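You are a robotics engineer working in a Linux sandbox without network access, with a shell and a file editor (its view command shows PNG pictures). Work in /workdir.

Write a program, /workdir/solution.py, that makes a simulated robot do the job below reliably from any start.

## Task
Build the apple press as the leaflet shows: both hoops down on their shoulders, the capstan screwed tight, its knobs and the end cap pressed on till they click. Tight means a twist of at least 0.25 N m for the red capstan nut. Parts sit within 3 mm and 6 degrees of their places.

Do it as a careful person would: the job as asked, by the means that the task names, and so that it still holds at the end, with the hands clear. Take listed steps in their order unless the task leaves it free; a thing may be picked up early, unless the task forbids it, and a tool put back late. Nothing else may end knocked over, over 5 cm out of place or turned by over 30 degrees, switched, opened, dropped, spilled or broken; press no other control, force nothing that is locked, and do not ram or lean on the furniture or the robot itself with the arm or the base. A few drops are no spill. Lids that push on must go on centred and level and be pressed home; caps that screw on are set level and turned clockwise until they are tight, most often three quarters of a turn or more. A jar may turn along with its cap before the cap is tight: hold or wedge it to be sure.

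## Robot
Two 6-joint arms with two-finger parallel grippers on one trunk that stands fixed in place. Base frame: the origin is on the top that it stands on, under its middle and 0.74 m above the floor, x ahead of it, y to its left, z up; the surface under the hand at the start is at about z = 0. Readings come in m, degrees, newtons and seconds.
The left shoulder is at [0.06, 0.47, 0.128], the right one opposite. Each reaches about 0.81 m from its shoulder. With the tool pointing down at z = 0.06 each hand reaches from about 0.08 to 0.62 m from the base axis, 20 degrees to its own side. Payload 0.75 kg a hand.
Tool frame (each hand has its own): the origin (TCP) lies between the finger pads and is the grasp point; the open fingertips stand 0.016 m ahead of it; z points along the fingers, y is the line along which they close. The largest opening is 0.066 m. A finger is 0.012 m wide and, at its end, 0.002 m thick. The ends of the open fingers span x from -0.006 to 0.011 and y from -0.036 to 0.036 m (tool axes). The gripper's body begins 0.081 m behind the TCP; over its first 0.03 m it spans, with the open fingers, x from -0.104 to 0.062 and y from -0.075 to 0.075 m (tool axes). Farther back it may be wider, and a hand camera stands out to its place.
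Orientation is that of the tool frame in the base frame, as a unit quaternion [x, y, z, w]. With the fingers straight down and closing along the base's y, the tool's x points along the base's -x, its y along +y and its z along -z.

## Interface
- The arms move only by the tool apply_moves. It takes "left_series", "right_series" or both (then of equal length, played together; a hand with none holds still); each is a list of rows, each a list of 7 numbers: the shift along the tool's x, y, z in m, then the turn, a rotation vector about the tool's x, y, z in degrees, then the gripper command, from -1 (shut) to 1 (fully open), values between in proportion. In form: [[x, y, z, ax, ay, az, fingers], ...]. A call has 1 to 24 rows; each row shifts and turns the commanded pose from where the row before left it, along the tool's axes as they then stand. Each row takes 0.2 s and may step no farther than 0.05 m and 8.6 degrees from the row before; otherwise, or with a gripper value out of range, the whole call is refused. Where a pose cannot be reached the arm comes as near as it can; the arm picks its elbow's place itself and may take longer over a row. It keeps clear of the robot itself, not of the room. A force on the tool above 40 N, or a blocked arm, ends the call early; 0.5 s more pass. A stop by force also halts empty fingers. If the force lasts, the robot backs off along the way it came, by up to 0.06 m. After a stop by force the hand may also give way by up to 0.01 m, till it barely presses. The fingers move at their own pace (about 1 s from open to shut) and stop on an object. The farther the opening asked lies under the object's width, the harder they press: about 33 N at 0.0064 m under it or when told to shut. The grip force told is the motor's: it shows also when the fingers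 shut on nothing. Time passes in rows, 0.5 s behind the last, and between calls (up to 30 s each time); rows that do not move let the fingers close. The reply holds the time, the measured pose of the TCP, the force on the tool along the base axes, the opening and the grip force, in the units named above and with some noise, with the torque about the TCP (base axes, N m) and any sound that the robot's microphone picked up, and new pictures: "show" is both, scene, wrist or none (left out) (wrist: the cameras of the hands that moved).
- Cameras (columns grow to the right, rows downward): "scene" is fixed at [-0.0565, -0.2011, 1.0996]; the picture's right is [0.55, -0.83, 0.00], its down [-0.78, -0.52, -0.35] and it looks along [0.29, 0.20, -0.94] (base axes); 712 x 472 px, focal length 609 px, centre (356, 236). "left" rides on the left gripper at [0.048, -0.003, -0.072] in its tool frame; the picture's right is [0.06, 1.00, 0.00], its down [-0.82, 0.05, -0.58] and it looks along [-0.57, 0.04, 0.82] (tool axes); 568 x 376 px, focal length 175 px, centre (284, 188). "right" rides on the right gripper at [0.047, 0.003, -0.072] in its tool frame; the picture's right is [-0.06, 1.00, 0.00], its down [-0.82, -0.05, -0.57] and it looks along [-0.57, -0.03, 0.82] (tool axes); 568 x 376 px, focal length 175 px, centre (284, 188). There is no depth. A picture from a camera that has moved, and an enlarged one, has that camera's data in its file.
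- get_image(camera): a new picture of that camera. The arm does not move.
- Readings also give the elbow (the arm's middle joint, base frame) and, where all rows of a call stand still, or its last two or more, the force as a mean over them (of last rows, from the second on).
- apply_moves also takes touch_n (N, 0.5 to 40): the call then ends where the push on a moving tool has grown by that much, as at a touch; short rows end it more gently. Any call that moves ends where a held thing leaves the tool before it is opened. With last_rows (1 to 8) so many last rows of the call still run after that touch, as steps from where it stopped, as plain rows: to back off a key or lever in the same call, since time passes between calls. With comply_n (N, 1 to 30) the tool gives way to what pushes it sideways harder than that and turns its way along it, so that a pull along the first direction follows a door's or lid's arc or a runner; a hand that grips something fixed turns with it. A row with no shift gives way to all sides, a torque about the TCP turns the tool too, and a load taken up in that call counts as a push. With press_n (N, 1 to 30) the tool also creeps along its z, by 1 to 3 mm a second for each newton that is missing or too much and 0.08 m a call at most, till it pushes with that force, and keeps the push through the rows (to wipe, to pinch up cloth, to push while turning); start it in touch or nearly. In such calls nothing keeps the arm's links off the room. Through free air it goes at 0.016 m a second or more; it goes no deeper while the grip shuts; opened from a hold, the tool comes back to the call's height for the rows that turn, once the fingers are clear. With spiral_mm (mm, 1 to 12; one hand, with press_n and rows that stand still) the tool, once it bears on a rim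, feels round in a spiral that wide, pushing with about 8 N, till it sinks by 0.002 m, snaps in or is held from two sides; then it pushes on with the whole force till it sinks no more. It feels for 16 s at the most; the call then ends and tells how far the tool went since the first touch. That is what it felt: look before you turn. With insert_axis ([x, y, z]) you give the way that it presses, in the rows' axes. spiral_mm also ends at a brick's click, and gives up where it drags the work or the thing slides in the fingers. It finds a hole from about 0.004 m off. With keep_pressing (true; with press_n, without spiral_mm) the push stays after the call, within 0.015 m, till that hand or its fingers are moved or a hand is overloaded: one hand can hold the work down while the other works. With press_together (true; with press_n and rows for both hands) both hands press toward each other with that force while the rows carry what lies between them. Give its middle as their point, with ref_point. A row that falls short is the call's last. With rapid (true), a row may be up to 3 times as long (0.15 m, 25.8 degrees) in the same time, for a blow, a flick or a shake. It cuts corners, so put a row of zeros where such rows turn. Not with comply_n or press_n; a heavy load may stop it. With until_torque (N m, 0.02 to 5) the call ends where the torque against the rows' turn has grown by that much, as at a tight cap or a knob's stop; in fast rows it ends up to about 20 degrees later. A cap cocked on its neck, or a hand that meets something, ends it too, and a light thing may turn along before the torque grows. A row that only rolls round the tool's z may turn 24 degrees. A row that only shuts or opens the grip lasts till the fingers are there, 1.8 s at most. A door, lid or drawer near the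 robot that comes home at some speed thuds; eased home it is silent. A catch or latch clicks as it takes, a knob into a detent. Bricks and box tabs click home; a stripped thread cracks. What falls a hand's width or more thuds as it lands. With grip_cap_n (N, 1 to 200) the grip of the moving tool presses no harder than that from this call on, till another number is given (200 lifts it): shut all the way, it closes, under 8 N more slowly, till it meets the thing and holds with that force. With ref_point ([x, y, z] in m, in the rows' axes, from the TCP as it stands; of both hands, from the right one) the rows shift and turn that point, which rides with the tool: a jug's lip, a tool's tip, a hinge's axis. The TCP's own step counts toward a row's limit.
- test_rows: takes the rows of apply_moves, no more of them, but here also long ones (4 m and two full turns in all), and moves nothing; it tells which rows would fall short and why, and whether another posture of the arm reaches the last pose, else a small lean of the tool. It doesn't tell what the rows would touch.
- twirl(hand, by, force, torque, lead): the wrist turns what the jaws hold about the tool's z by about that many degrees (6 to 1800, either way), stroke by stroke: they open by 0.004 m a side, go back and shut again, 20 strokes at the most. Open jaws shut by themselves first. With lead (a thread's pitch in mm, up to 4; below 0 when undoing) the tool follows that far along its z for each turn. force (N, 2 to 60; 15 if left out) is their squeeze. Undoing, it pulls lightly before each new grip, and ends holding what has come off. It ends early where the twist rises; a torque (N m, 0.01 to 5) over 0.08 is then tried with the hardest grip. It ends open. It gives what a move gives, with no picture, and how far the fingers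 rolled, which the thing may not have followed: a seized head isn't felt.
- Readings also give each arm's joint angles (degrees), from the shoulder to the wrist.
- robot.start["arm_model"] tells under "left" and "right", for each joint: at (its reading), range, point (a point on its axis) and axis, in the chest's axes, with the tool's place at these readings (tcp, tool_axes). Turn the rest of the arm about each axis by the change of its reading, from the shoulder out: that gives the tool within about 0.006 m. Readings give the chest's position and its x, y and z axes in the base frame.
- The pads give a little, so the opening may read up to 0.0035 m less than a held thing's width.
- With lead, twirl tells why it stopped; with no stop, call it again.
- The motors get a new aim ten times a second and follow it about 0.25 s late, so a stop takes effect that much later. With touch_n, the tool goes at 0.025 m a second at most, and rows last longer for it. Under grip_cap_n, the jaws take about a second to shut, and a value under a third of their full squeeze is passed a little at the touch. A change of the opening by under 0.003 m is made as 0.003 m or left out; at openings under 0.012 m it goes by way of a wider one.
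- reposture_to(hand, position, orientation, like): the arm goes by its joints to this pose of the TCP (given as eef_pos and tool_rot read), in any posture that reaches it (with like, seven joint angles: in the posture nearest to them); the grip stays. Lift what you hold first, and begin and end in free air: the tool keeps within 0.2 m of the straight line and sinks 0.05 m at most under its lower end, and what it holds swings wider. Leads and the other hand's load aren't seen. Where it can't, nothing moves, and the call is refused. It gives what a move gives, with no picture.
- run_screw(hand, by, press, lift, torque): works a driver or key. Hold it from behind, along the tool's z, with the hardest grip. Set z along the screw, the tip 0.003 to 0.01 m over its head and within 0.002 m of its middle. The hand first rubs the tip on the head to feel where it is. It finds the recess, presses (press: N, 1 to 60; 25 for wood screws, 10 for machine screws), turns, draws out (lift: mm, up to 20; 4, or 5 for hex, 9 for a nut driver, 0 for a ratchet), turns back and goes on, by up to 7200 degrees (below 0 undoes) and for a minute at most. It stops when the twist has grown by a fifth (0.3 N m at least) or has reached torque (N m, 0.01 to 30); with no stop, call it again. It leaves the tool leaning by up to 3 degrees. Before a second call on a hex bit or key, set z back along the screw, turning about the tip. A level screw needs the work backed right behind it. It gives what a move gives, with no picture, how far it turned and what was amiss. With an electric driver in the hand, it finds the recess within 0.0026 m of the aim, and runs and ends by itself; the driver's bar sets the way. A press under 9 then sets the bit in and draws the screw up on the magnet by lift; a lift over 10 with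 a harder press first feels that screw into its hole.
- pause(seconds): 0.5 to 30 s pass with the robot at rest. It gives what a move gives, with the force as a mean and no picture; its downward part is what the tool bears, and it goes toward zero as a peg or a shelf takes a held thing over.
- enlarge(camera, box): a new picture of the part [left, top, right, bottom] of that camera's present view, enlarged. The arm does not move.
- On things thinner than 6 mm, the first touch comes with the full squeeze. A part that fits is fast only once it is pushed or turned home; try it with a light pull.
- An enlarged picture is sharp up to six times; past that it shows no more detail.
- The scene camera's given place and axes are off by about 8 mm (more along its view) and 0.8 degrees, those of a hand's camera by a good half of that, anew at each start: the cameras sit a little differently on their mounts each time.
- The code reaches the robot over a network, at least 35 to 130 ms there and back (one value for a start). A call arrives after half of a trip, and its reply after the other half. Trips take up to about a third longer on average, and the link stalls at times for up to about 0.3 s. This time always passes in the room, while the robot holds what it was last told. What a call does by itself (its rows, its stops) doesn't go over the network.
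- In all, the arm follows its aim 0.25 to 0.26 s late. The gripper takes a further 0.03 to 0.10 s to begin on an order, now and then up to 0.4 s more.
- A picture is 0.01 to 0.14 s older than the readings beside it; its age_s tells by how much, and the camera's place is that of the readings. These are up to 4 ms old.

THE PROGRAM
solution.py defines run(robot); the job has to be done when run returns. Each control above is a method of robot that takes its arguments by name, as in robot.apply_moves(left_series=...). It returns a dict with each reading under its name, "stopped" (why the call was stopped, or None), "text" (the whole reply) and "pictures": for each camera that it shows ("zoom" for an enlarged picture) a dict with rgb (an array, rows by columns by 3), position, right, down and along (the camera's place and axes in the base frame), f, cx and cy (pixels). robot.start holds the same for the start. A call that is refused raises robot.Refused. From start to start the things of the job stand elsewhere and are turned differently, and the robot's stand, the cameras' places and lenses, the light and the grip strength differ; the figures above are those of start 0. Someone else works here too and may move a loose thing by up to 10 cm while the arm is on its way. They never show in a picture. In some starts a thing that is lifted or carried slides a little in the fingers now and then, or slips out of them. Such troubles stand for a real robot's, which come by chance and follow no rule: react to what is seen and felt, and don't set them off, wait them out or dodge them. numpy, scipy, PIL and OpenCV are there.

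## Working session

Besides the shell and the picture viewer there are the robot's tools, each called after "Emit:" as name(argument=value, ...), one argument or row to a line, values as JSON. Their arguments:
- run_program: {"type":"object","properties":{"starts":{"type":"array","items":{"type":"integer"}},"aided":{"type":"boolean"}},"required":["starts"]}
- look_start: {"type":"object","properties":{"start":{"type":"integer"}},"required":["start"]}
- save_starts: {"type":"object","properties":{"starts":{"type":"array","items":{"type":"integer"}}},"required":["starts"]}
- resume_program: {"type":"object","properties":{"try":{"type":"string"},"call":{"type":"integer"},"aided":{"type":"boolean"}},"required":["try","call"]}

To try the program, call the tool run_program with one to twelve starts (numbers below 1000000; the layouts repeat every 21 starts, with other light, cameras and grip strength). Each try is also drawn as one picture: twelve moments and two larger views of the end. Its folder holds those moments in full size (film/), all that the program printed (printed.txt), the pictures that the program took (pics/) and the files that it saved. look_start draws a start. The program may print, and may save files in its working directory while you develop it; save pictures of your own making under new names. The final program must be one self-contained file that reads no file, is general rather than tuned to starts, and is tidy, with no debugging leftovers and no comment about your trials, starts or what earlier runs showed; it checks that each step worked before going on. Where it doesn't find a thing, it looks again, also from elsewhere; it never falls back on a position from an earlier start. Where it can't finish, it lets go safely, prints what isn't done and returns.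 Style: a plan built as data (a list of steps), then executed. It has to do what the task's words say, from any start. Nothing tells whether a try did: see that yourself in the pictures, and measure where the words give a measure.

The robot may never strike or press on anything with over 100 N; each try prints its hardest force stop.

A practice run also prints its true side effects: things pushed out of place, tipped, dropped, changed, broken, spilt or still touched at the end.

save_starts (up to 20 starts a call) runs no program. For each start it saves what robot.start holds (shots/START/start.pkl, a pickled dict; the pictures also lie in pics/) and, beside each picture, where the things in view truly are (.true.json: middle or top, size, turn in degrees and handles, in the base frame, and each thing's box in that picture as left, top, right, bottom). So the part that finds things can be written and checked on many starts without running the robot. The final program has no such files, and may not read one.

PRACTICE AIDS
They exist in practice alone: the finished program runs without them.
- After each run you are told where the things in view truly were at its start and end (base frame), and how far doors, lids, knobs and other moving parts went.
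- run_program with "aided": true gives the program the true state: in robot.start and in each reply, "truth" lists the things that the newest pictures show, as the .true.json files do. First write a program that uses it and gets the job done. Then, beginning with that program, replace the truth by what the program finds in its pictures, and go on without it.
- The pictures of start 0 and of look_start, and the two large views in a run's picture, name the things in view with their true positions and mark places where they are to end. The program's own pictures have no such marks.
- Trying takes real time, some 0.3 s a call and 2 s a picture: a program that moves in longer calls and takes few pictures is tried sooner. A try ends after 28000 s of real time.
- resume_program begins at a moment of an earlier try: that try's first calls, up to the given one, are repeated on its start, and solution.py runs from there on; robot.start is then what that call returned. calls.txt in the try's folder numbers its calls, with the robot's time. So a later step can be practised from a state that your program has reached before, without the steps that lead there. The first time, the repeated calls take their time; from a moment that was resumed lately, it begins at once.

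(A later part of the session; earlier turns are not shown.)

View /tmp/m.png

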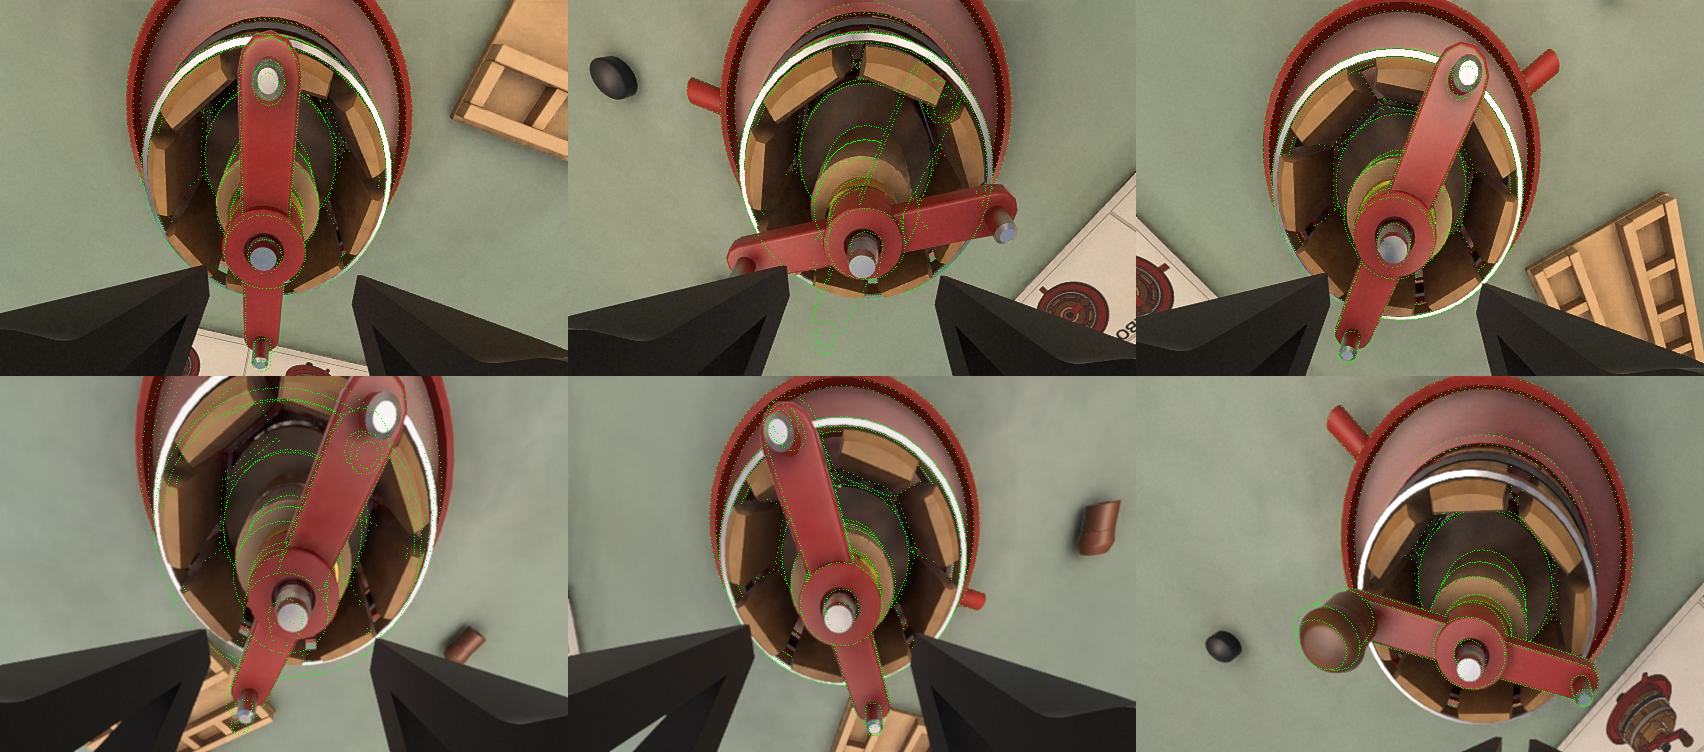

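```bash
cd /workdir && awk '$1>=683 && $1<=701' runs/032_start3/log.txt | cut -c1-220; awk '$1>=725 && $1<=790' runs/032_start3/log.txt | grep -av "miss " | cut -c1-180; cat runs/032_start2/pics/$(ls runs/032_start2/pics | grep json | sort -n | sed -n 1p) | head -c 600
```

```text
683 1290s   apply l n=3  p=[362.   11.  160.3] F=[-2.52  2.81  3.99] T=[0.17 0.02 0.52] o=31.2 
683 1290s     miss [-0.71  0.07 -1.89] q [ 0.05  0.66 -0.84  0.04  0.82 -1.2 ] at [  54.   45.   33.    6.  102. -100.]
684 1292s   apply l n=3  p=[361.8  10.7 160.4] F=[-5.66  7.07  1.74] T=[0.15 0.11 0.47] o=31.2 
684 1292s     miss [-0.58  0.39 -2.13] q [ 0.08  0.48 -0.48 -0.12  0.59 -1.39] at [  54.   46.   31.    6.  103. -101.]
685 1293s   apply l n=3  p=[361.8  10.7 160.3] F=[-5.63  7.28  1.25] T=[-0.04 -0.12  0.5 ] o=31.4 
685 1293s     miss [-0.63  0.42 -2.07] q [ 0.03  0.39 -0.31  0.01  0.47 -1.18] at [  55.   47.   30.    6.  104. -102.]
686 1294s   apply l n=3  p=[361.8  10.7 160.3] F=[-3.82  4.53  1.72] T=[0.07 0.01 0.43] o=31.4 
686 1294s     miss [-0.63  0.45 -2.1 ] q [ 0.07  0.85 -1.16 -0.06  1.12 -1.36] at [  55.   47.   30.    6.  104. -104.]
687 1295s   apply l n=3  p=[361.7  10.5 160.1] F=[-0.97  2.1   5.35] T=[-0.07 -0.01  0.41] o=31.4 
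687 1295s     miss [-0.72  0.72 -2.11] q [ 0.07  0.06  0.3  -0.15  0.11 -1.25] at [  55.   48.   28.    6.  105. -105.]
688 1296s   apply l n=3  p=[361.8  10.5 160. ] F=[ 3.88 -4.92  9.79] T=[0.13 0.11 0.34] o=31.4 
688 1296s     miss [-0.79  0.72 -2.  ] q [ 0.09  0.65 -0.81 -0.14  0.92 -1.23] at [  55.   48.   28.    6.  105. -106.]
689 1298s   apply l n=3  p=[361.6  10.4 159.9] F=[-4.71  6.7   1.01] T=[-0.12  0.01  0.34] o=31.4 
689 1298s     miss [-0.68  0.87 -1.99] q [ 0.06  0.44 -0.43 -0.12  0.66 -1.41] at [  55.   49.   27.    6.  106. -108.]
690 1299s   apply l n=3  p=[362.   10.7 159.8] F=[-3.33  3.77  1.58] T=[-0.2  -0.03  0.31] o=31.4 
690 1299s     miss [-1.08  0.62 -1.89] q [ 0.04  0.78 -1.07  0.1   1.11 -0.88] at [  55.   49.   26.    6.  107. -110.]
691 1300s   apply l n=3  p=[362.   10.7 159.8] F=[-4.22  6.41  0.89] T=[ 0.   -0.06  0.33] o=31.4 
691 1300s     miss [-1.06  0.61 -1.9 ] q [ 0.09  1.27 -2.    0.01  1.74 -0.95] at [  55.   49.   26.    6.  107. -111.]
692 1301s   apply l n=3  p=[362.1  10.7 159.7] F=[-1.34  2.19  1.66] T=[-0.01  0.03  0.25] o=31.2 
692 1301s     miss [-1.13  0.59 -1.82] q [ 0.11  1.89 -3.19  0.    2.54 -0.81] at [  55.   49.   26.    6.  107. -112.]
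693 1303s   apply l n=3  p=[361.9  10.6 159.6] F=[-3.16  4.86  1.82] T=[-0.14 -0.05  0.23] o=31.2 
693 1303s     miss [-1.06  0.76 -1.84] q [ 0.09  1.75 -2.93  0.02  2.33 -0.67] at [  55.   50.   24.    5.  108. -114.]
694 1304s   apply l n=3  p=[361.3  10.1 159.4] F=[-3.64  4.39  1.09] T=[-0.18 -0.16  0.17] o=31.2 
694 1304s     miss [-0.87  1.36 -2.01] q [-0.01  0.01  0.42  0.01  0.25 -0.6 ] at [  55.   52.   19.    5.  111. -115.]
695 1305s   apply l n=3  p=[361.2  10.2 159.3] F=[-1.67  2.48  2.45] T=[-0.2  -0.04  0.17] o=31.0 
695 1305s     miss [-0.7   1.29 -1.85] q [ 0.01  1.31 -2.11  0.04  1.75 -0.81] at [  55.   52.   20.    5.  111. -116.]
696 1306s   apply l n=1  p=[360.9  10.4 146.8] F=[ 2.07 -2.69  1.69] T=[0.04 0.01 0.06] o=45.8 
697 1306s sight pan 0.44 tool moved [-1.19 -0.12 -1.52] [0.12 0.11 0.  ] thing [0.53 0.06] 0.0
697 1306s examine capstan 0.37 moved [-0.06 -0.43 -0.94][-0.38  0.58 83.03] at [ -0.06  -0.43 136.72][-0.38  0.58 83.63]
698 1308s   repos l n=0 {'hand': 'left', 'position': [0.36, 0.01, 0.164], 'like': [55.119, 50.661, 0.0, 21.545, 5.127, 109.609, -116.859], 'orientation': [0.997, 0.056, -0.044, 0.008]} p=[361.9  10.5 144.8] F=[ 4.2 -6.7 
699 1313s   apply l n=24  p=[364.    9.6 187.1] F=[ 7.1 -9.2  2.5] T=[ 0.02  0.08 -0.05] o=45.8 
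700 1316s   apply l n=10  p=[361.4  17.7 210.2] F=[-2.6  4.2 -3.1] T=[-0.08 -0.03 -0.04] o=45.8 
700 1316s     miss [ 1.44 -1.56  0.22] q [-0.16  0.39 -0.66  0.35  0.05 -0.01] at [ 57.  30.  50.  -1.  87. -15.]
701 1316s sight pan 0.32 tool moved [0. 0. 0.] [ 0. -0. -0.] thing [0. 0.] 0.0
701 1316s examine capstan 0.19 moved [ 2.36  2.57 -2.24][ 0.24  0.26 -3.62] at [ -2.29   2.63 134.76][ 0.    0.38 80.01]
701 1316s PRINT capstan: the capstan does not show on the spindle
701 1316s ===== clearing
725 1335s sight pan 0.19 tool moved [0. 0. 0.] [0. 0. 0.] thing [0. 0.] 0.0
725 1335s examine capstan 0.19 moved [ 0.46 -3.52 -0.01][ 0.72  0.26 -3.87] at [  2.13  -2.84 136.99][ 0.64  0.44 25.44]
725 1335s PRINT capstan: the capstan does not show on the spindle
725 1335s ===== clearing
726 1341s   apply l n=24  p=[275.3 568.5 287.3] F=[1.3 1.  1.8] T=[0.02 0.07 0.05] o=44.9 
728 1341s truth [('steel dra', [7.0, -4.0, 35.0], 0), ('black hoo', [7.0, -3.0, 67.0], 0), ('silver ho', [8.0, -3.0, 107.0], 0), ('wooden pr', [6.0, -4.0, 58.0], 0), ('round bee', 
745 1341s review: lost [] new [] moved [0. 0. 0.] missing []
746 1348s   apply l n=19  p=[281.  140.  353.2] F=[-0.1  0.3 -1.1] T=[ 0.03 -0.02  0.  ] o=66.0 
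747 1348s sight pan 0.71 tool moved [ 0.34 -0.9   1.55] [ 0.28  0.25 -0.03] thing [-0.15  0.41] 0.1
747 1348s examine capstan 0.71 moved [ 0.22 -0.25 -0.04][-0.14  0.28 -0.34] at [  0.31  -0.11 136.96][-0.21  0.24 28.98]
748 1354s   apply l n=20  p=[362.3  19.1 208.1] F=[ 4.3 -5.8  1.7] T=[0.03 0.07 0.06] o=44.9 
749 1354s sight pan 0.17 tool moved [0. 0. 0.] [0. 0. 0.] thing [0. 0.] 0.0
749 1354s examine capstan 0.47 moved [ 0.33 -5.17  3.7 ][ 1.11 -0.54 -0.67] at [  2.8   -4.36 140.7 ][ 1.22 -0.25 28.31]
750 1356s   apply l n=5  p=[359.6  18.1 193.2] F=[-2.6  4.  -2.9] T=[-0.01 -0.03  0.04] o=44.9 
751 1358s   apply l n=4  p=[360.1  18.5 191.5] F=[-2.   3.2 -2.4] T=[ 0.   -0.07  0.04] o=44.9 
752 1360s   apply l n=9 {'touch_n': 20} p=[363.5  17.  159.1] F=[ 4.7 -6.9  1.1] T=[ 0.04  0.02 -0.01] o=44.9 
753 1362s   apply l n=5 {'touch_n': 20} p=[364.  16. 164.] F=[ 4.8 -7.6  2.5] T=[ 0.02  0.04 -0.04] o=44.9 
754 1364s   apply l n=4 {'touch_n': 20} p=[362.2  17.6 163.8] F=[ 2.9 -3.  -0.4] T=[ 0.06  0.02 -0.05] o=44.9 
755 1365s   apply l n=1  p=[365.5  15.3 164.1] F=[ 3.71 -4.85 -1.08] T=[0.24 0.15 0.02] o=31.4 
756 1367s   apply l n=24 {'until_torque': 0.35} p=[369.4  15.7 163.8] F=[ 4.7 -5.8  5.7] T=[ 0.24  0.12 -0.27] o=30.2 stopped in row 5 (left hand): the torque grew by the amount as
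757 1368s   apply l n=3  p=[369.3  15.8 163.8] F=[ 5.48 -8.96  3.68] T=[0.4  0.17 0.37] o=30.0 
758 1370s   apply l n=3  p=[369.5  15.7 163.6] F=[-4.21  6.31  3.99] T=[0.08 0.19 0.53] o=30.2 
759 1371s   apply l n=3  p=[369.6  15.5 163.5] F=[-7.   10.29  2.96] T=[-0.03  0.04  0.53] o=30.2 
760 1372s   apply l n=3  p=[369.8  15.4 163.5] F=[-1.51  2.67  7.38] T=[0.12 0.24 0.53] o=30.5 
761 1373s   apply l n=3  p=[370.6  15.4 163.3] F=[-5.43  9.32  3.26] T=[-0.01  0.05  0.51] o=30.5 
762 1374s   apply l n=3  p=[370.9  15.3 163.4] F=[ 2.84 -3.52  1.04] T=[0.36 0.13 0.54] o=30.7 
763 1376s   apply l n=3  p=[371.   15.2 163.6] F=[ 5.9  -7.72  3.54] T=[0.29 0.19 0.44] o=30.7 
764 1377s   apply l n=3  p=[371.7  15.  163.4] F=[-2.96  5.81  1.12] T=[0.16 0.04 0.5 ] o=30.7 
765 1378s   apply l n=3  p=[372.1  14.9 163.4] F=[-1.77  3.95  2.7 ] T=[0.09 0.08 0.42] o=30.7 
766 1379s   apply l n=3  p=[373.   14.4 163.3] F=[-3.16  7.16  4.39] T=[-0.03  0.08  0.01] o=30.2 
767 1380s   apply l n=3  p=[373.3  14.3 163.3] F=[ 7.86 -9.32  4.61] T=[0.26 0.09 0.14] o=30.0 
768 1382s   apply l n=3  p=[373.9  13.9 163.4] F=[-2.01  6.35  0.89] T=[ 0.01 -0.07  0.11] o=29.8 
769 1383s   apply l n=3  p=[374.2  13.7 163.4] F=[ 5.34 -4.94  5.84] T=[0.24 0.1  0.28] o=29.5 
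770 1384s   apply l n=3  p=[374.4  13.6 163.4] F=[-0.38  2.52  1.14] T=[-0.14 -0.02  0.72] o=29.5 
771 1386s   apply l n=3  p=[374.3  13.4 163.5] F=[ 2.35 -3.56  0.3 ] T=[0.34 0.09 0.91] o=29.5 
772 1387s   apply l n=3  p=[374.3  13.3 163.4] F=[  7.45 -10.86   0.65] T=[0.28 0.11 0.97] o=29.5 
773 1388s   apply l n=3  p=[374.4  13.  163.3] F=[0.12 0.82 1.84] T=[0.09 0.04 1.06] o=29.5 
774 1389s   apply l n=3  p=[374.4  12.8 163.3] F=[ 3.15 -4.12  1.81] T=[0.31 0.07 1.17] o=29.5 
775 1391s   apply l n=3  p=[374.6  12.5 163.2] F=[ 3.18 -4.13  5.98] T=[0.29 0.2  1.19] o=29.5 
776 1392s   apply l n=1  p=[367.2   9.6 159.2] F=[ 0.98 -1.32  2.82] T=[-0.04 -0.04  0.05] o=44.6 
777 1394s   apply l n=7  p=[365.9   9.  186.1] F=[ 4.7 -8.2  2.1] T=[ 0.03  0.   -0.01] o=44.6 
778 1394s sight pan 0.22 tool moved [0. 0. 0.] [0. 0. 0.] thing [0. 0.] 0.0
778 1394s examine capstan 0.44 moved [ 4.29 -3.83 -0.98][-0.58  0.91 41.08] at [  2.85  -5.   139.45][-0.42  0.98 22.57]
778 1394s ===== capstan done
778 1394s TAKE left knob [132.77 286.12  10.35][ 106.68   29.08 -112.81] tool z [ 0.52  0.3  -0.8 ] w 0.0206
779 1400s   repos l n=0 {'hand': 'left', 'position': [0.365, 0.01, 0.204], 'like': [57.449, 46.588, 0.0, 21.364, -2.931, 107.823, 62.475], 'orientation': [-0.053, 0.998, -0.02, 0.0
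780 1406s   apply l n=24  p=[ 94.4 246.9 102.6] F=[-1.3 -3.6  0.5] T=[0.  0.  0.1] o=34.6 
781 1408s   apply l n=6  p=[ 92.9 246.3  53.6] F=[ 0.2  1.7 -0.9] T=[-0.04  0.07 -0.05] o=34.6 
782 1408s review: lost [] new [] moved [4.] missing []
783 1408s sight knob 0.69 tool moved [ 0.31  0.16 -1.09] [-0.29  0.32  0.07] thing [-0.31 -0.16] -0.0
784 1410s   apply l n=5  p=[ 99.5 249.2  39. ] F=[-0.6  1.4  1.2] T=[-0.05  0.06 -0.06] o=34.6 
785 1413s   apply l n=9 {'touch_n': 20} p=[114.6 256.   17.1] F=[ 0.7  0.3 -1. ] T=[-0.02  0.01 -0.1 ] o=34.6 
786 1414s   apply l n=1  p=[114.7 256.2  17.3] F=[ 0.84  0.76 -0.07] T=[-0.03  0.06 -0.05] o=20.9 
787 1416s   apply l n=8  p=[116.1 257.1  53.4] F=[ 0.5  1.2 -1.2] T=[-0.09  0.06 -0.03] o=20.9 
788 1416s gauge knob 0.53 [ 0.49 -0.09 -0.24][1.59 2.79 0.79]
789 1423s   apply l n=24  p=[280.6  10.2 285.5] F=[-1.6  7.3 -2.7] T=[-0.02  0.08 -0.04] o=20.9 
790 1425s   apply l n=9  p=[302.7 -16.  217. ] F=[ 0.9 -3.8  0.8] T=[ 0.06 -0.04  0.03] o=20.9 
{"position": [0.2862, 0.117, 0.3254], "right": [-0.0555, 0.9983, 0.0187], "down": [0.8242, 0.0353, 0.5651], "along": [0.5634, 0.0468, -0.8248], "f": 175.2, "cx": 284.0, "cy": 188.0, "age_s": 0.028}
```

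```bash
cd /workdir && ls && wc -l src/*.py
```

```text
build.py
cal.py
cal_fing.py
cal_pan.py
cal_parts.py
data
dev.py
ed.py
kin_err.py
mont.py
o1.txt
o2.txt
off.py
old
pan_cal.pkl
pics
plot.py
prep.py
runs
shots
solution.py
src
st_ex.py
st_ins.py
start0
t1.py
t2.py
t3.py
t4.py
t5.py
t6.py
t7.py
t8.py
t_find.py
t_rev.py
t_ways.py
x
    90 src/00_head.py
    77 src/10_mesh.py
   194 src/20_fit.py
   165 src/25_parts.py
   227 src/30_arm.py
   195 src/40_find.py
   108 src/50_space.py
   224 src/55_ways.py
   323 src/60_cell.py
   240 src/70_hands.py
    70 src/72_push.py
    79 src/75_screw.py
   119 src/80_plan.py
  2111 total
```

```bash
cd /workdir && cat src/00_head.py src/10_mesh.py src/25_parts.py
```

```text
"""Builds the apple press of the leaflet with two arms.

Every part is found by fitting its model to the pictures. The hand's camera then steers each
grasp and each insertion, because the arms' own readings are some degrees off.
"""
import contextlib
import copy
import functools
import itertools
from collections.abc import Callable
from dataclasses import dataclass, field, replace

import cv2
import numpy as np
from scipy.ndimage import minimum_filter1d
from scipy.optimize import least_squares
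from scipy.spatial import cKDTree
from scipy.spatial.transform import Rotation

cv2.setNumThreads(1)

MM = 0.001
DEG = np.pi / 180
X, Y, Z = np.eye(3)


# ---------------------------------------------------------------- poses (4 x 4 matrices)

def unit(v):
    return v / np.maximum(np.linalg.norm(v, axis=-1, keepdims=True), 1e-12)


def frame(rotation=None, position=(0, 0, 0)):
    pose = np.eye(4)
    if rotation is not None:
        pose[:3, :3] = rotation
    pose[:3, 3] = position
    return pose


def shift(x=0.0, y=0.0, z=0.0):
    return frame(None, (x, y, z))


def turn(vector):
    return frame(cv2.Rodrigues(np.array(vector, float))[0])


def twist(six):
    """The pose that shifts by the first three numbers and turns by the last three."""
    return frame(turn(six[3:])[:3, :3], six[:3])


def rotvec(pose):
    return Rotation.from_matrix(pose[:3, :3]).as_rotvec()


def six_of(pose):
    return np.r_[pose[:3, 3], rotvec(pose)]


def inv(pose):
    back = pose[:3, :3].T
    return frame(back, -back @ pose[:3, 3])


def carry(pose, points):
    return np.asarray(points) @ pose[:3, :3].T + pose[:3, 3]


def yaw_of(pose):
    return np.arctan2(pose[1, 0], pose[0, 0])


def wrap(angle, period=2 * np.pi):
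    return (angle + period / 2) % period - period / 2


def flat(x, y, yaw=0.0, z=0.0):
    return shift(x, y, z) @ turn(yaw * Z)


def about(point, move):
    return shift(*point) @ move @ shift(*-np.asarray(point))


def turn_onto(a, b):
    """The smallest turn that takes direction a to direction b."""
    axis = np.cross(a, b)
    return turn(unit(axis) * np.arctan2(np.linalg.norm(axis), np.dot(a, b)))

# ---------------------------------------------------------------- shapes

COLOURS = {'table': (130, 150, 130), 'red': (185, 55, 55), 'oak': (190, 135, 75), 'beech': (235, 180, 115),
           'walnut': (125, 68, 38), 'ply': (155, 98, 55), 'steel': (160, 168, 188), 'black': (34, 34, 37),
           'brass': (180, 150, 50), 'paper': (250, 245, 230)}


class Mesh:
    """Closed triangle surfaces, each lofted through rings of points (given in mm)."""

    def __init__(self, *solids):
        points, faces, colours, self.spans = [], [], [], []
        count = 0
        for rings, hollow, colour in solids:
            rings = np.asarray(rings, float) * MM
            k, n = rings.shape[:2]
            index = np.arange(k * n).reshape(k, n)
            a, b = (index, np.roll(index, -1, 0)) if hollow else (index[:-1], index[1:])
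            a2, b2 = np.roll(a, -1, 1), np.roll(b, -1, 1)
            tris = [np.stack([a, a2, b2], -1).reshape(-1, 3), np.stack([a, b2, b], -1).reshape(-1, 3)]
            if not hollow:
                for ring in (index[0][::-1], index[-1]):
                    tris.append(np.stack([np.full(n - 2, ring[0]), ring[1:-1], ring[2:]], -1))
            tris, corners = np.vstack(tris), rings.reshape(-1, 3)
            if np.linalg.det(corners[tris]).sum() < 0:
                tris = tris[:, ::-1]
            points.append(corners)
            faces.append(tris + count)
            colours += [COLOURS[colour]] * len(tris)
            self.spans.append(slice(count, count + k * n))
            count += k * n
        self.points, self.faces, self.colours = np.vstack(points), np.vstack(faces), np.array(colours, float)
        corners = self.points[self.faces]
        self.normals = unit(np.cross(corners[:, 1] - corners[:, 0], corners[:, 2] - corners[:, 0]))
        sides = np.stack([self.faces, np.roll(self.faces, -1, 1)], -1).reshape(-1, 2)
        order = np.argsort(sides.min(1) * count + sides.max(1), kind='stable')
        self.edges = sides[order[::2]]
        self.wings = np.stack([order[::2], order[1::2]], -1) // 3
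        first, second = self.normals[self.wings[:, 0]], self.normals[self.wings[:, 1]]
        self.sharp = (first * second).sum(1) < np.cos(32 * DEG)
        self.middle = (self.points.min(0) + self.points.max(0)) / 2
        self.radius = np.linalg.norm(self.points - self.middle, axis=1).max()

    def skin(self, spacing):
        """Points all over the surface, about this far apart."""
        corners = self.points[self.faces]
        spots = []
        for triangle in corners:
            lengths = np.linalg.norm(triangle - np.roll(triangle, 1, 0), axis=1)
            a, b, c = np.roll(triangle, -lengths.argmin() - 1, 0)
            u, v = np.meshgrid(*(np.linspace(0, 1, int(1.5 * size / spacing) + 2) for size in (lengths.max(), lengths.min())))
            spots.append(a + u.reshape(-1, 1) * (b - a + v.reshape(-1, 1) * (c - b)))
        spots = np.vstack([self.points, *spots])
        return spots[np.unique(np.floor(spots / spacing) @ [1, 1e3, 1e6], return_index=True)[1]]


def lathe(colour, profile, hollow=False, pose=None, sides=32):
    """A solid of revolution about z from a profile of (radius, height) pairs."""
    angles = np.arange(sides) * 2 * np.pi / sides
    grow = 1 + (np.pi / sides) ** 2 / 3
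    rings = np.array([np.c_[grow * r * np.cos(angles), grow * r * np.sin(angles), np.full(sides, z)] for r, z in profile])
    return (rings if pose is None else carry(pose, rings)), hollow, colour


def tube(colour, inner, outer, low, high, sides=32):
    return lathe(colour, [(inner, low), (outer, low), (outer, high), (inner, high)], True, sides=sides)


def prism(colour, outline, low, high, pose=None):
    rings = np.array([[(x, y, z) for x, y in outline] for z in (low, high)])
    return (rings if pose is None else carry(pose, rings)), False, colour


def box(colour, xs, ys, zs, pose=None):
    return prism(colour, [(xs[0], ys[0]), (xs[1], ys[0]), (xs[1], ys[1]), (xs[0], ys[1])], *zs, pose)



# ---------------------------------------------------------------- the parts (sizes in mm)

FLOOR, SOLE, RIM, SPINDLE_TOP, BASKET = 24.3, 26.0, 42.8, 172.0, 46.0


def pan_mesh():
    solids = [lathe('red', [(88, 19), (91.7, 21.7), (91.7, 38.8), (87.6, 38.8), (87.6, FLOOR), (69.8, FLOOR), (69.8, RIM),
                            (66.2, RIM), (66.2, FLOOR), (5.5, FLOOR), (5.5, 69)], sides=40),
              lathe('steel', [(5.9, 69), (5.9, 164), (4.8, SPINDLE_TOP)], sides=16),
              lathe('red', [(6.7, 88), (6.7, 112)], pose=shift(z=27) @ turn(-90 * DEG * Y), sides=16)]
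    for k in range(8):
        solids.append(box('red', (42.5, 45.3), (-17.3, 17.3), (FLOOR, RIM), turn(k * 45 * DEG * Z)))
        solids.append(prism('red', [(43.6, 0), (64.4, -8.6), (64.4, 8.6)], FLOOR, 41.9, turn((k + 0.5) * 45 * DEG * Z)))
    return Mesh(*solids)


def stave_mesh():
    """Its origin is the foot of the flat face, and x points out of the basket."""
    def ring(radius, z, half=16.05, face=0.0):
        back = [(np.sqrt(radius ** 2 - y ** 2) - BASKET, y, z) for y in np.linspace(-half, half, 5)]
        return [(face, half, z), (face, -half, z), *back]

    steps = [(65.05, 0), (65.05, 31), (61.05, 31.1), (61.05, 72.8), (57.05, 73.8), (57.05, 91), (53.05, 97.1, 14.55, 1.45)]
    return Mesh(([ring(*step) for step in steps], False, 'oak'))


def capstan_mesh():
    arm = [(52.2 + 8.4 * np.cos(a), 8.4 * np.sin(a)) for a in np.linspace(-90, 90, 7) * DEG] + [(10, 8.4), (10, -8.4)]
    solids = [tube('red', 6.5, 15.5, 0, 20, 24)]
    for side in (np.eye(4), turn(np.pi * Z)):
        solids.append(prism('red', arm, 7.2, 15.9, side))
        solids.append(lathe('steel', [(3.95, 15.9), (3.95, 30.3), (2.5, 32)], pose=side @ shift(52.1), sides=12))
    return Mesh(*solids)


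def finger_mesh(opening, whole=True):
    """Both fingers in the tool's frame: their wedges and, if whole, the loops that hide part of the view."""
    solids = []
    for side in (1, -1):
        rings = []
        for back in (0, 70):
            low, high, z = -1.9 - 0.343 * back, 8.4 + 0.195 * back, 14.7 - back
            inner = opening / MM / 2 - 0.15 + 0.092 * back
            outer = inner + 0.5 + 0.356 * back
            rings.append([(low, side * inner, z), (high, side * inner, z), (high, side * outer, z), (low, side * outer, z)])
        solids.append((rings, False, 'black'))
        if whole:
            solids.append(box('black', (10, 33), side * (opening / MM / 2 + np.array([3, 30])), (-62, -41)))
    return Mesh(*solids)


def stand_mesh():
    """The robot's fixed parts: the pole in the middle and the feet of both arms."""
    solids = [lathe('steel', [(56, 0), (56, 25), (34, 35), (34, 80)], sides=12),
              lathe('steel', [(27, 0), (32, 680)], pose=shift(3, 0, 60) @ turn(-17.3 * DEG * Y), sides=8)]
    for side in (1, -1):
        solids.append(lathe('black', [(110, 0), (110, 15), (72, 20), (72, 170)], pose=shift(60, 470 * side), sides=16))
        solids.append(box('black', (-125, 0), (side * 410, side * 530), (0, 65)))
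    return Mesh(*solids)


def rack_mesh(lit=False):
    """The rack that the staves came in, or only those faces of it that lie in the light."""
    solids = [box('beech', (-12, 12), (-103, 103), (7, 8)) if lit else box('beech', (-58, 58), (-105, 105), (0, 8))]
    low = 19.9 if lit else 8
    for side in (1, -1):
        solids += [box('beech', side * np.array(xs), (-105, 105), (low, 21.7)) for xs in ((17.2, 24.8), (47.3, 54.9))]
        solids += [box('beech', (side * 24.8, side * 47.3), (y - 4.9, y + 4.9), (low, 20)) for y in range(-100, 101, 50)]
    return Mesh(*solids)


PAD = np.array([3.3, 0, 11]) * MM       # where the fingertips bear, in the tool's frame
LEANS = np.arange(-60, 61, 10) * DEG
ACROSS = np.r_[-130:-49:10, 50:131:10] * DEG        # leans for a part that lies on its side


@dataclass
class Grasp:
    pose: np.ndarray        # of the tool in the part's frame
    width: float
    penalty: float = 0.0


def grasps(point, width, spins=(0,), leans=LEANS, penalty=0.0):
    """Grasps at a point (mm). At spin 0 the fingers close along y; the tool leans about that line.

    Upright grasps are best, and those are worst at which the fingers hide the part from the hand's camera.
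    """
    return [Grasp(shift(*np.multiply(point, MM)) @ turn(spin * DEG * Z) @ turn((np.pi - lean) * Y) @ shift(*-PAD),
                  width * MM, penalty + 0.7 * lean ** 2 + 1.2 * np.exp(-(lean / DEG / 20 + 1.5) ** 2))
            for spin in spins for lean in leans]


def resting(mesh, *turns):
    """The mesh's pose on a top after these turns, with its middle over the origin."""
    pose = np.eye(4)
    for vector in turns:
        pose = turn(np.multiply(vector, DEG)) @ pose
    middle = carry(pose, mesh.middle)
    return shift(-middle[0], -middle[1], -carry(pose, mesh.points)[:, 2].min()) @ pose


@dataclass(eq=False)
class Kind:
    name: str
    mesh: Mesh
    tint: str
    count: int = 1
    turns: int = 24         # how many turns about its axis leave it the same; 24 stands for round
    grasps: list = field(default_factory=list)
    tips: tuple = ()        # the turns by which it can lie on its side
    low_grasps: list = field(default_factory=list)      # more grasps for it then

    def __post_init__(self):
        self.rests = [np.eye(4)] + [resting(self.mesh, vector) for vector in self.tips]
        self.height = self.mesh.points[:, 2].max()
        self.skin = self.mesh.skin(2.5 * MM if self.mesh.radius < 0.2 else 8 * MM)
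        self.twins = np.array([turn(2 * np.pi * k / self.turns * Z) for k in range(self.turns)])


STAND = Kind('stand', stand_mesh(), 'black', turns=1)
PAN = Kind('pan', pan_mesh(), 'red', turns=1)
LEAFLET = Kind('leaflet', Mesh(box('paper', (0, 298), (-210, 210), (0, 1), turn(-59 * DEG * Y))), 'pale', turns=1)
RACK = Kind('rack', rack_mesh(), 'wood', turns=2)
DRAIN = Kind('drain plate', Mesh(lathe('steel', [(7.4, 0), (40.8, 0), (40.8, 3), (12.8, 3), (12.8, 18), (7.4, 18)], True)),
             'pale', grasps=grasps((0, 0, 12.5), 25.6))
STAVE = Kind('stave', stave_mesh(), 'wood', 8, 1, tips=((90, 0, 0), (-90, 0, 0), (0, -90, 0), (0, 83.6, 0)),
             grasps=grasps((5.5, 0, 83), 11, (90, -90)) + grasps((4.5, 0, 83), 32.1, (0, 180), penalty=1.5),
             low_grasps=grasps((7.5, 0, 60), 15, (90, -90), ACROSS) + grasps((9, 0, 60), 32.1, (0, 180), ACROSS)
             + grasps((5, 0, 60), 32.1, (0, 180), ACROSS))
BLACK_HOOP = Kind('black hoop', Mesh(tube('black', 62, 65, 0, 18, 48)), 'black', grasps=grasps((0, 63.5, 13), 3, (0, 180)))
SILVER_HOOP = Kind('silver hoop', Mesh(tube('steel', 58, 60.7, 0, 13, 48)), 'pale', grasps=grasps((0, 59.3, 8.5), 2.7, (0, 180)))
PRESS_PLATE = Kind('press plate', Mesh(tube('ply', 7, 40.4, 0, 16), tube('red', 7, 17.8, 16, 28)), 'wood',
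                   grasps=grasps((0, 0, 24), 35.6))
BLOCK = Kind('block', Mesh(tube('beech', 6.9, 24, 0, 28)), 'wood', 2, tips=((0, 90, 0),),
             grasps=grasps((0, 0, 20), 48), low_grasps=grasps((0, 0, 15), 48, leans=ACROSS))
WASHER = Kind('washer', Mesh(tube('brass', 7.2, 16.6, 0, 9)), 'brass', grasps=grasps((0, 0, 6.5), 33.2))
CAPSTAN = Kind('capstan', capstan_mesh(), 'red', turns=2, grasps=grasps((0, 0, 13), 31))
KNOB = Kind('knob', Mesh(lathe('walnut', [(4, 14), (4, 0), (10.3, 0), (10.3, 16.8), (11.76, 26.2), (8.8, 32.6), (3.6, 33.9)],
                               sides=24)), 'wood', 2, tips=((0, 86.8, 0),),
            grasps=grasps((0, 0, 12), 20.6), low_grasps=grasps((0, 0, 12), 20.6, leans=ACROSS))
CAP = Kind('end cap', Mesh(lathe('black', [(10.4, 0), (10.4, 14), (7, 17.6), (1, 19)], sides=24)), 'black',
           tips=((0, 90, 0),), grasps=grasps((0, 0, 9), 20.8), low_grasps=grasps((0, 0, 8), 20.8, leans=ACROSS))
LOOSE = [PRESS_PLATE, CAPSTAN, BLACK_HOOP, SILVER_HOOP, DRAIN, BLOCK, WASHER, STAVE, KNOB, CAP]


@dataclass(eq=False)
class Thing:
    kind: Kind
    pose: np.ndarray
    rating: float = 1.0     # how well it matched the last picture that showed it

    @property
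    def middle(self):
        return carry(self.pose, self.kind.mesh.middle)

    @property
    def points(self):
        return carry(self.pose, self.kind.mesh.points)

    @property
    def upright(self):
        return self.pose[2, 2] > 0.9
```

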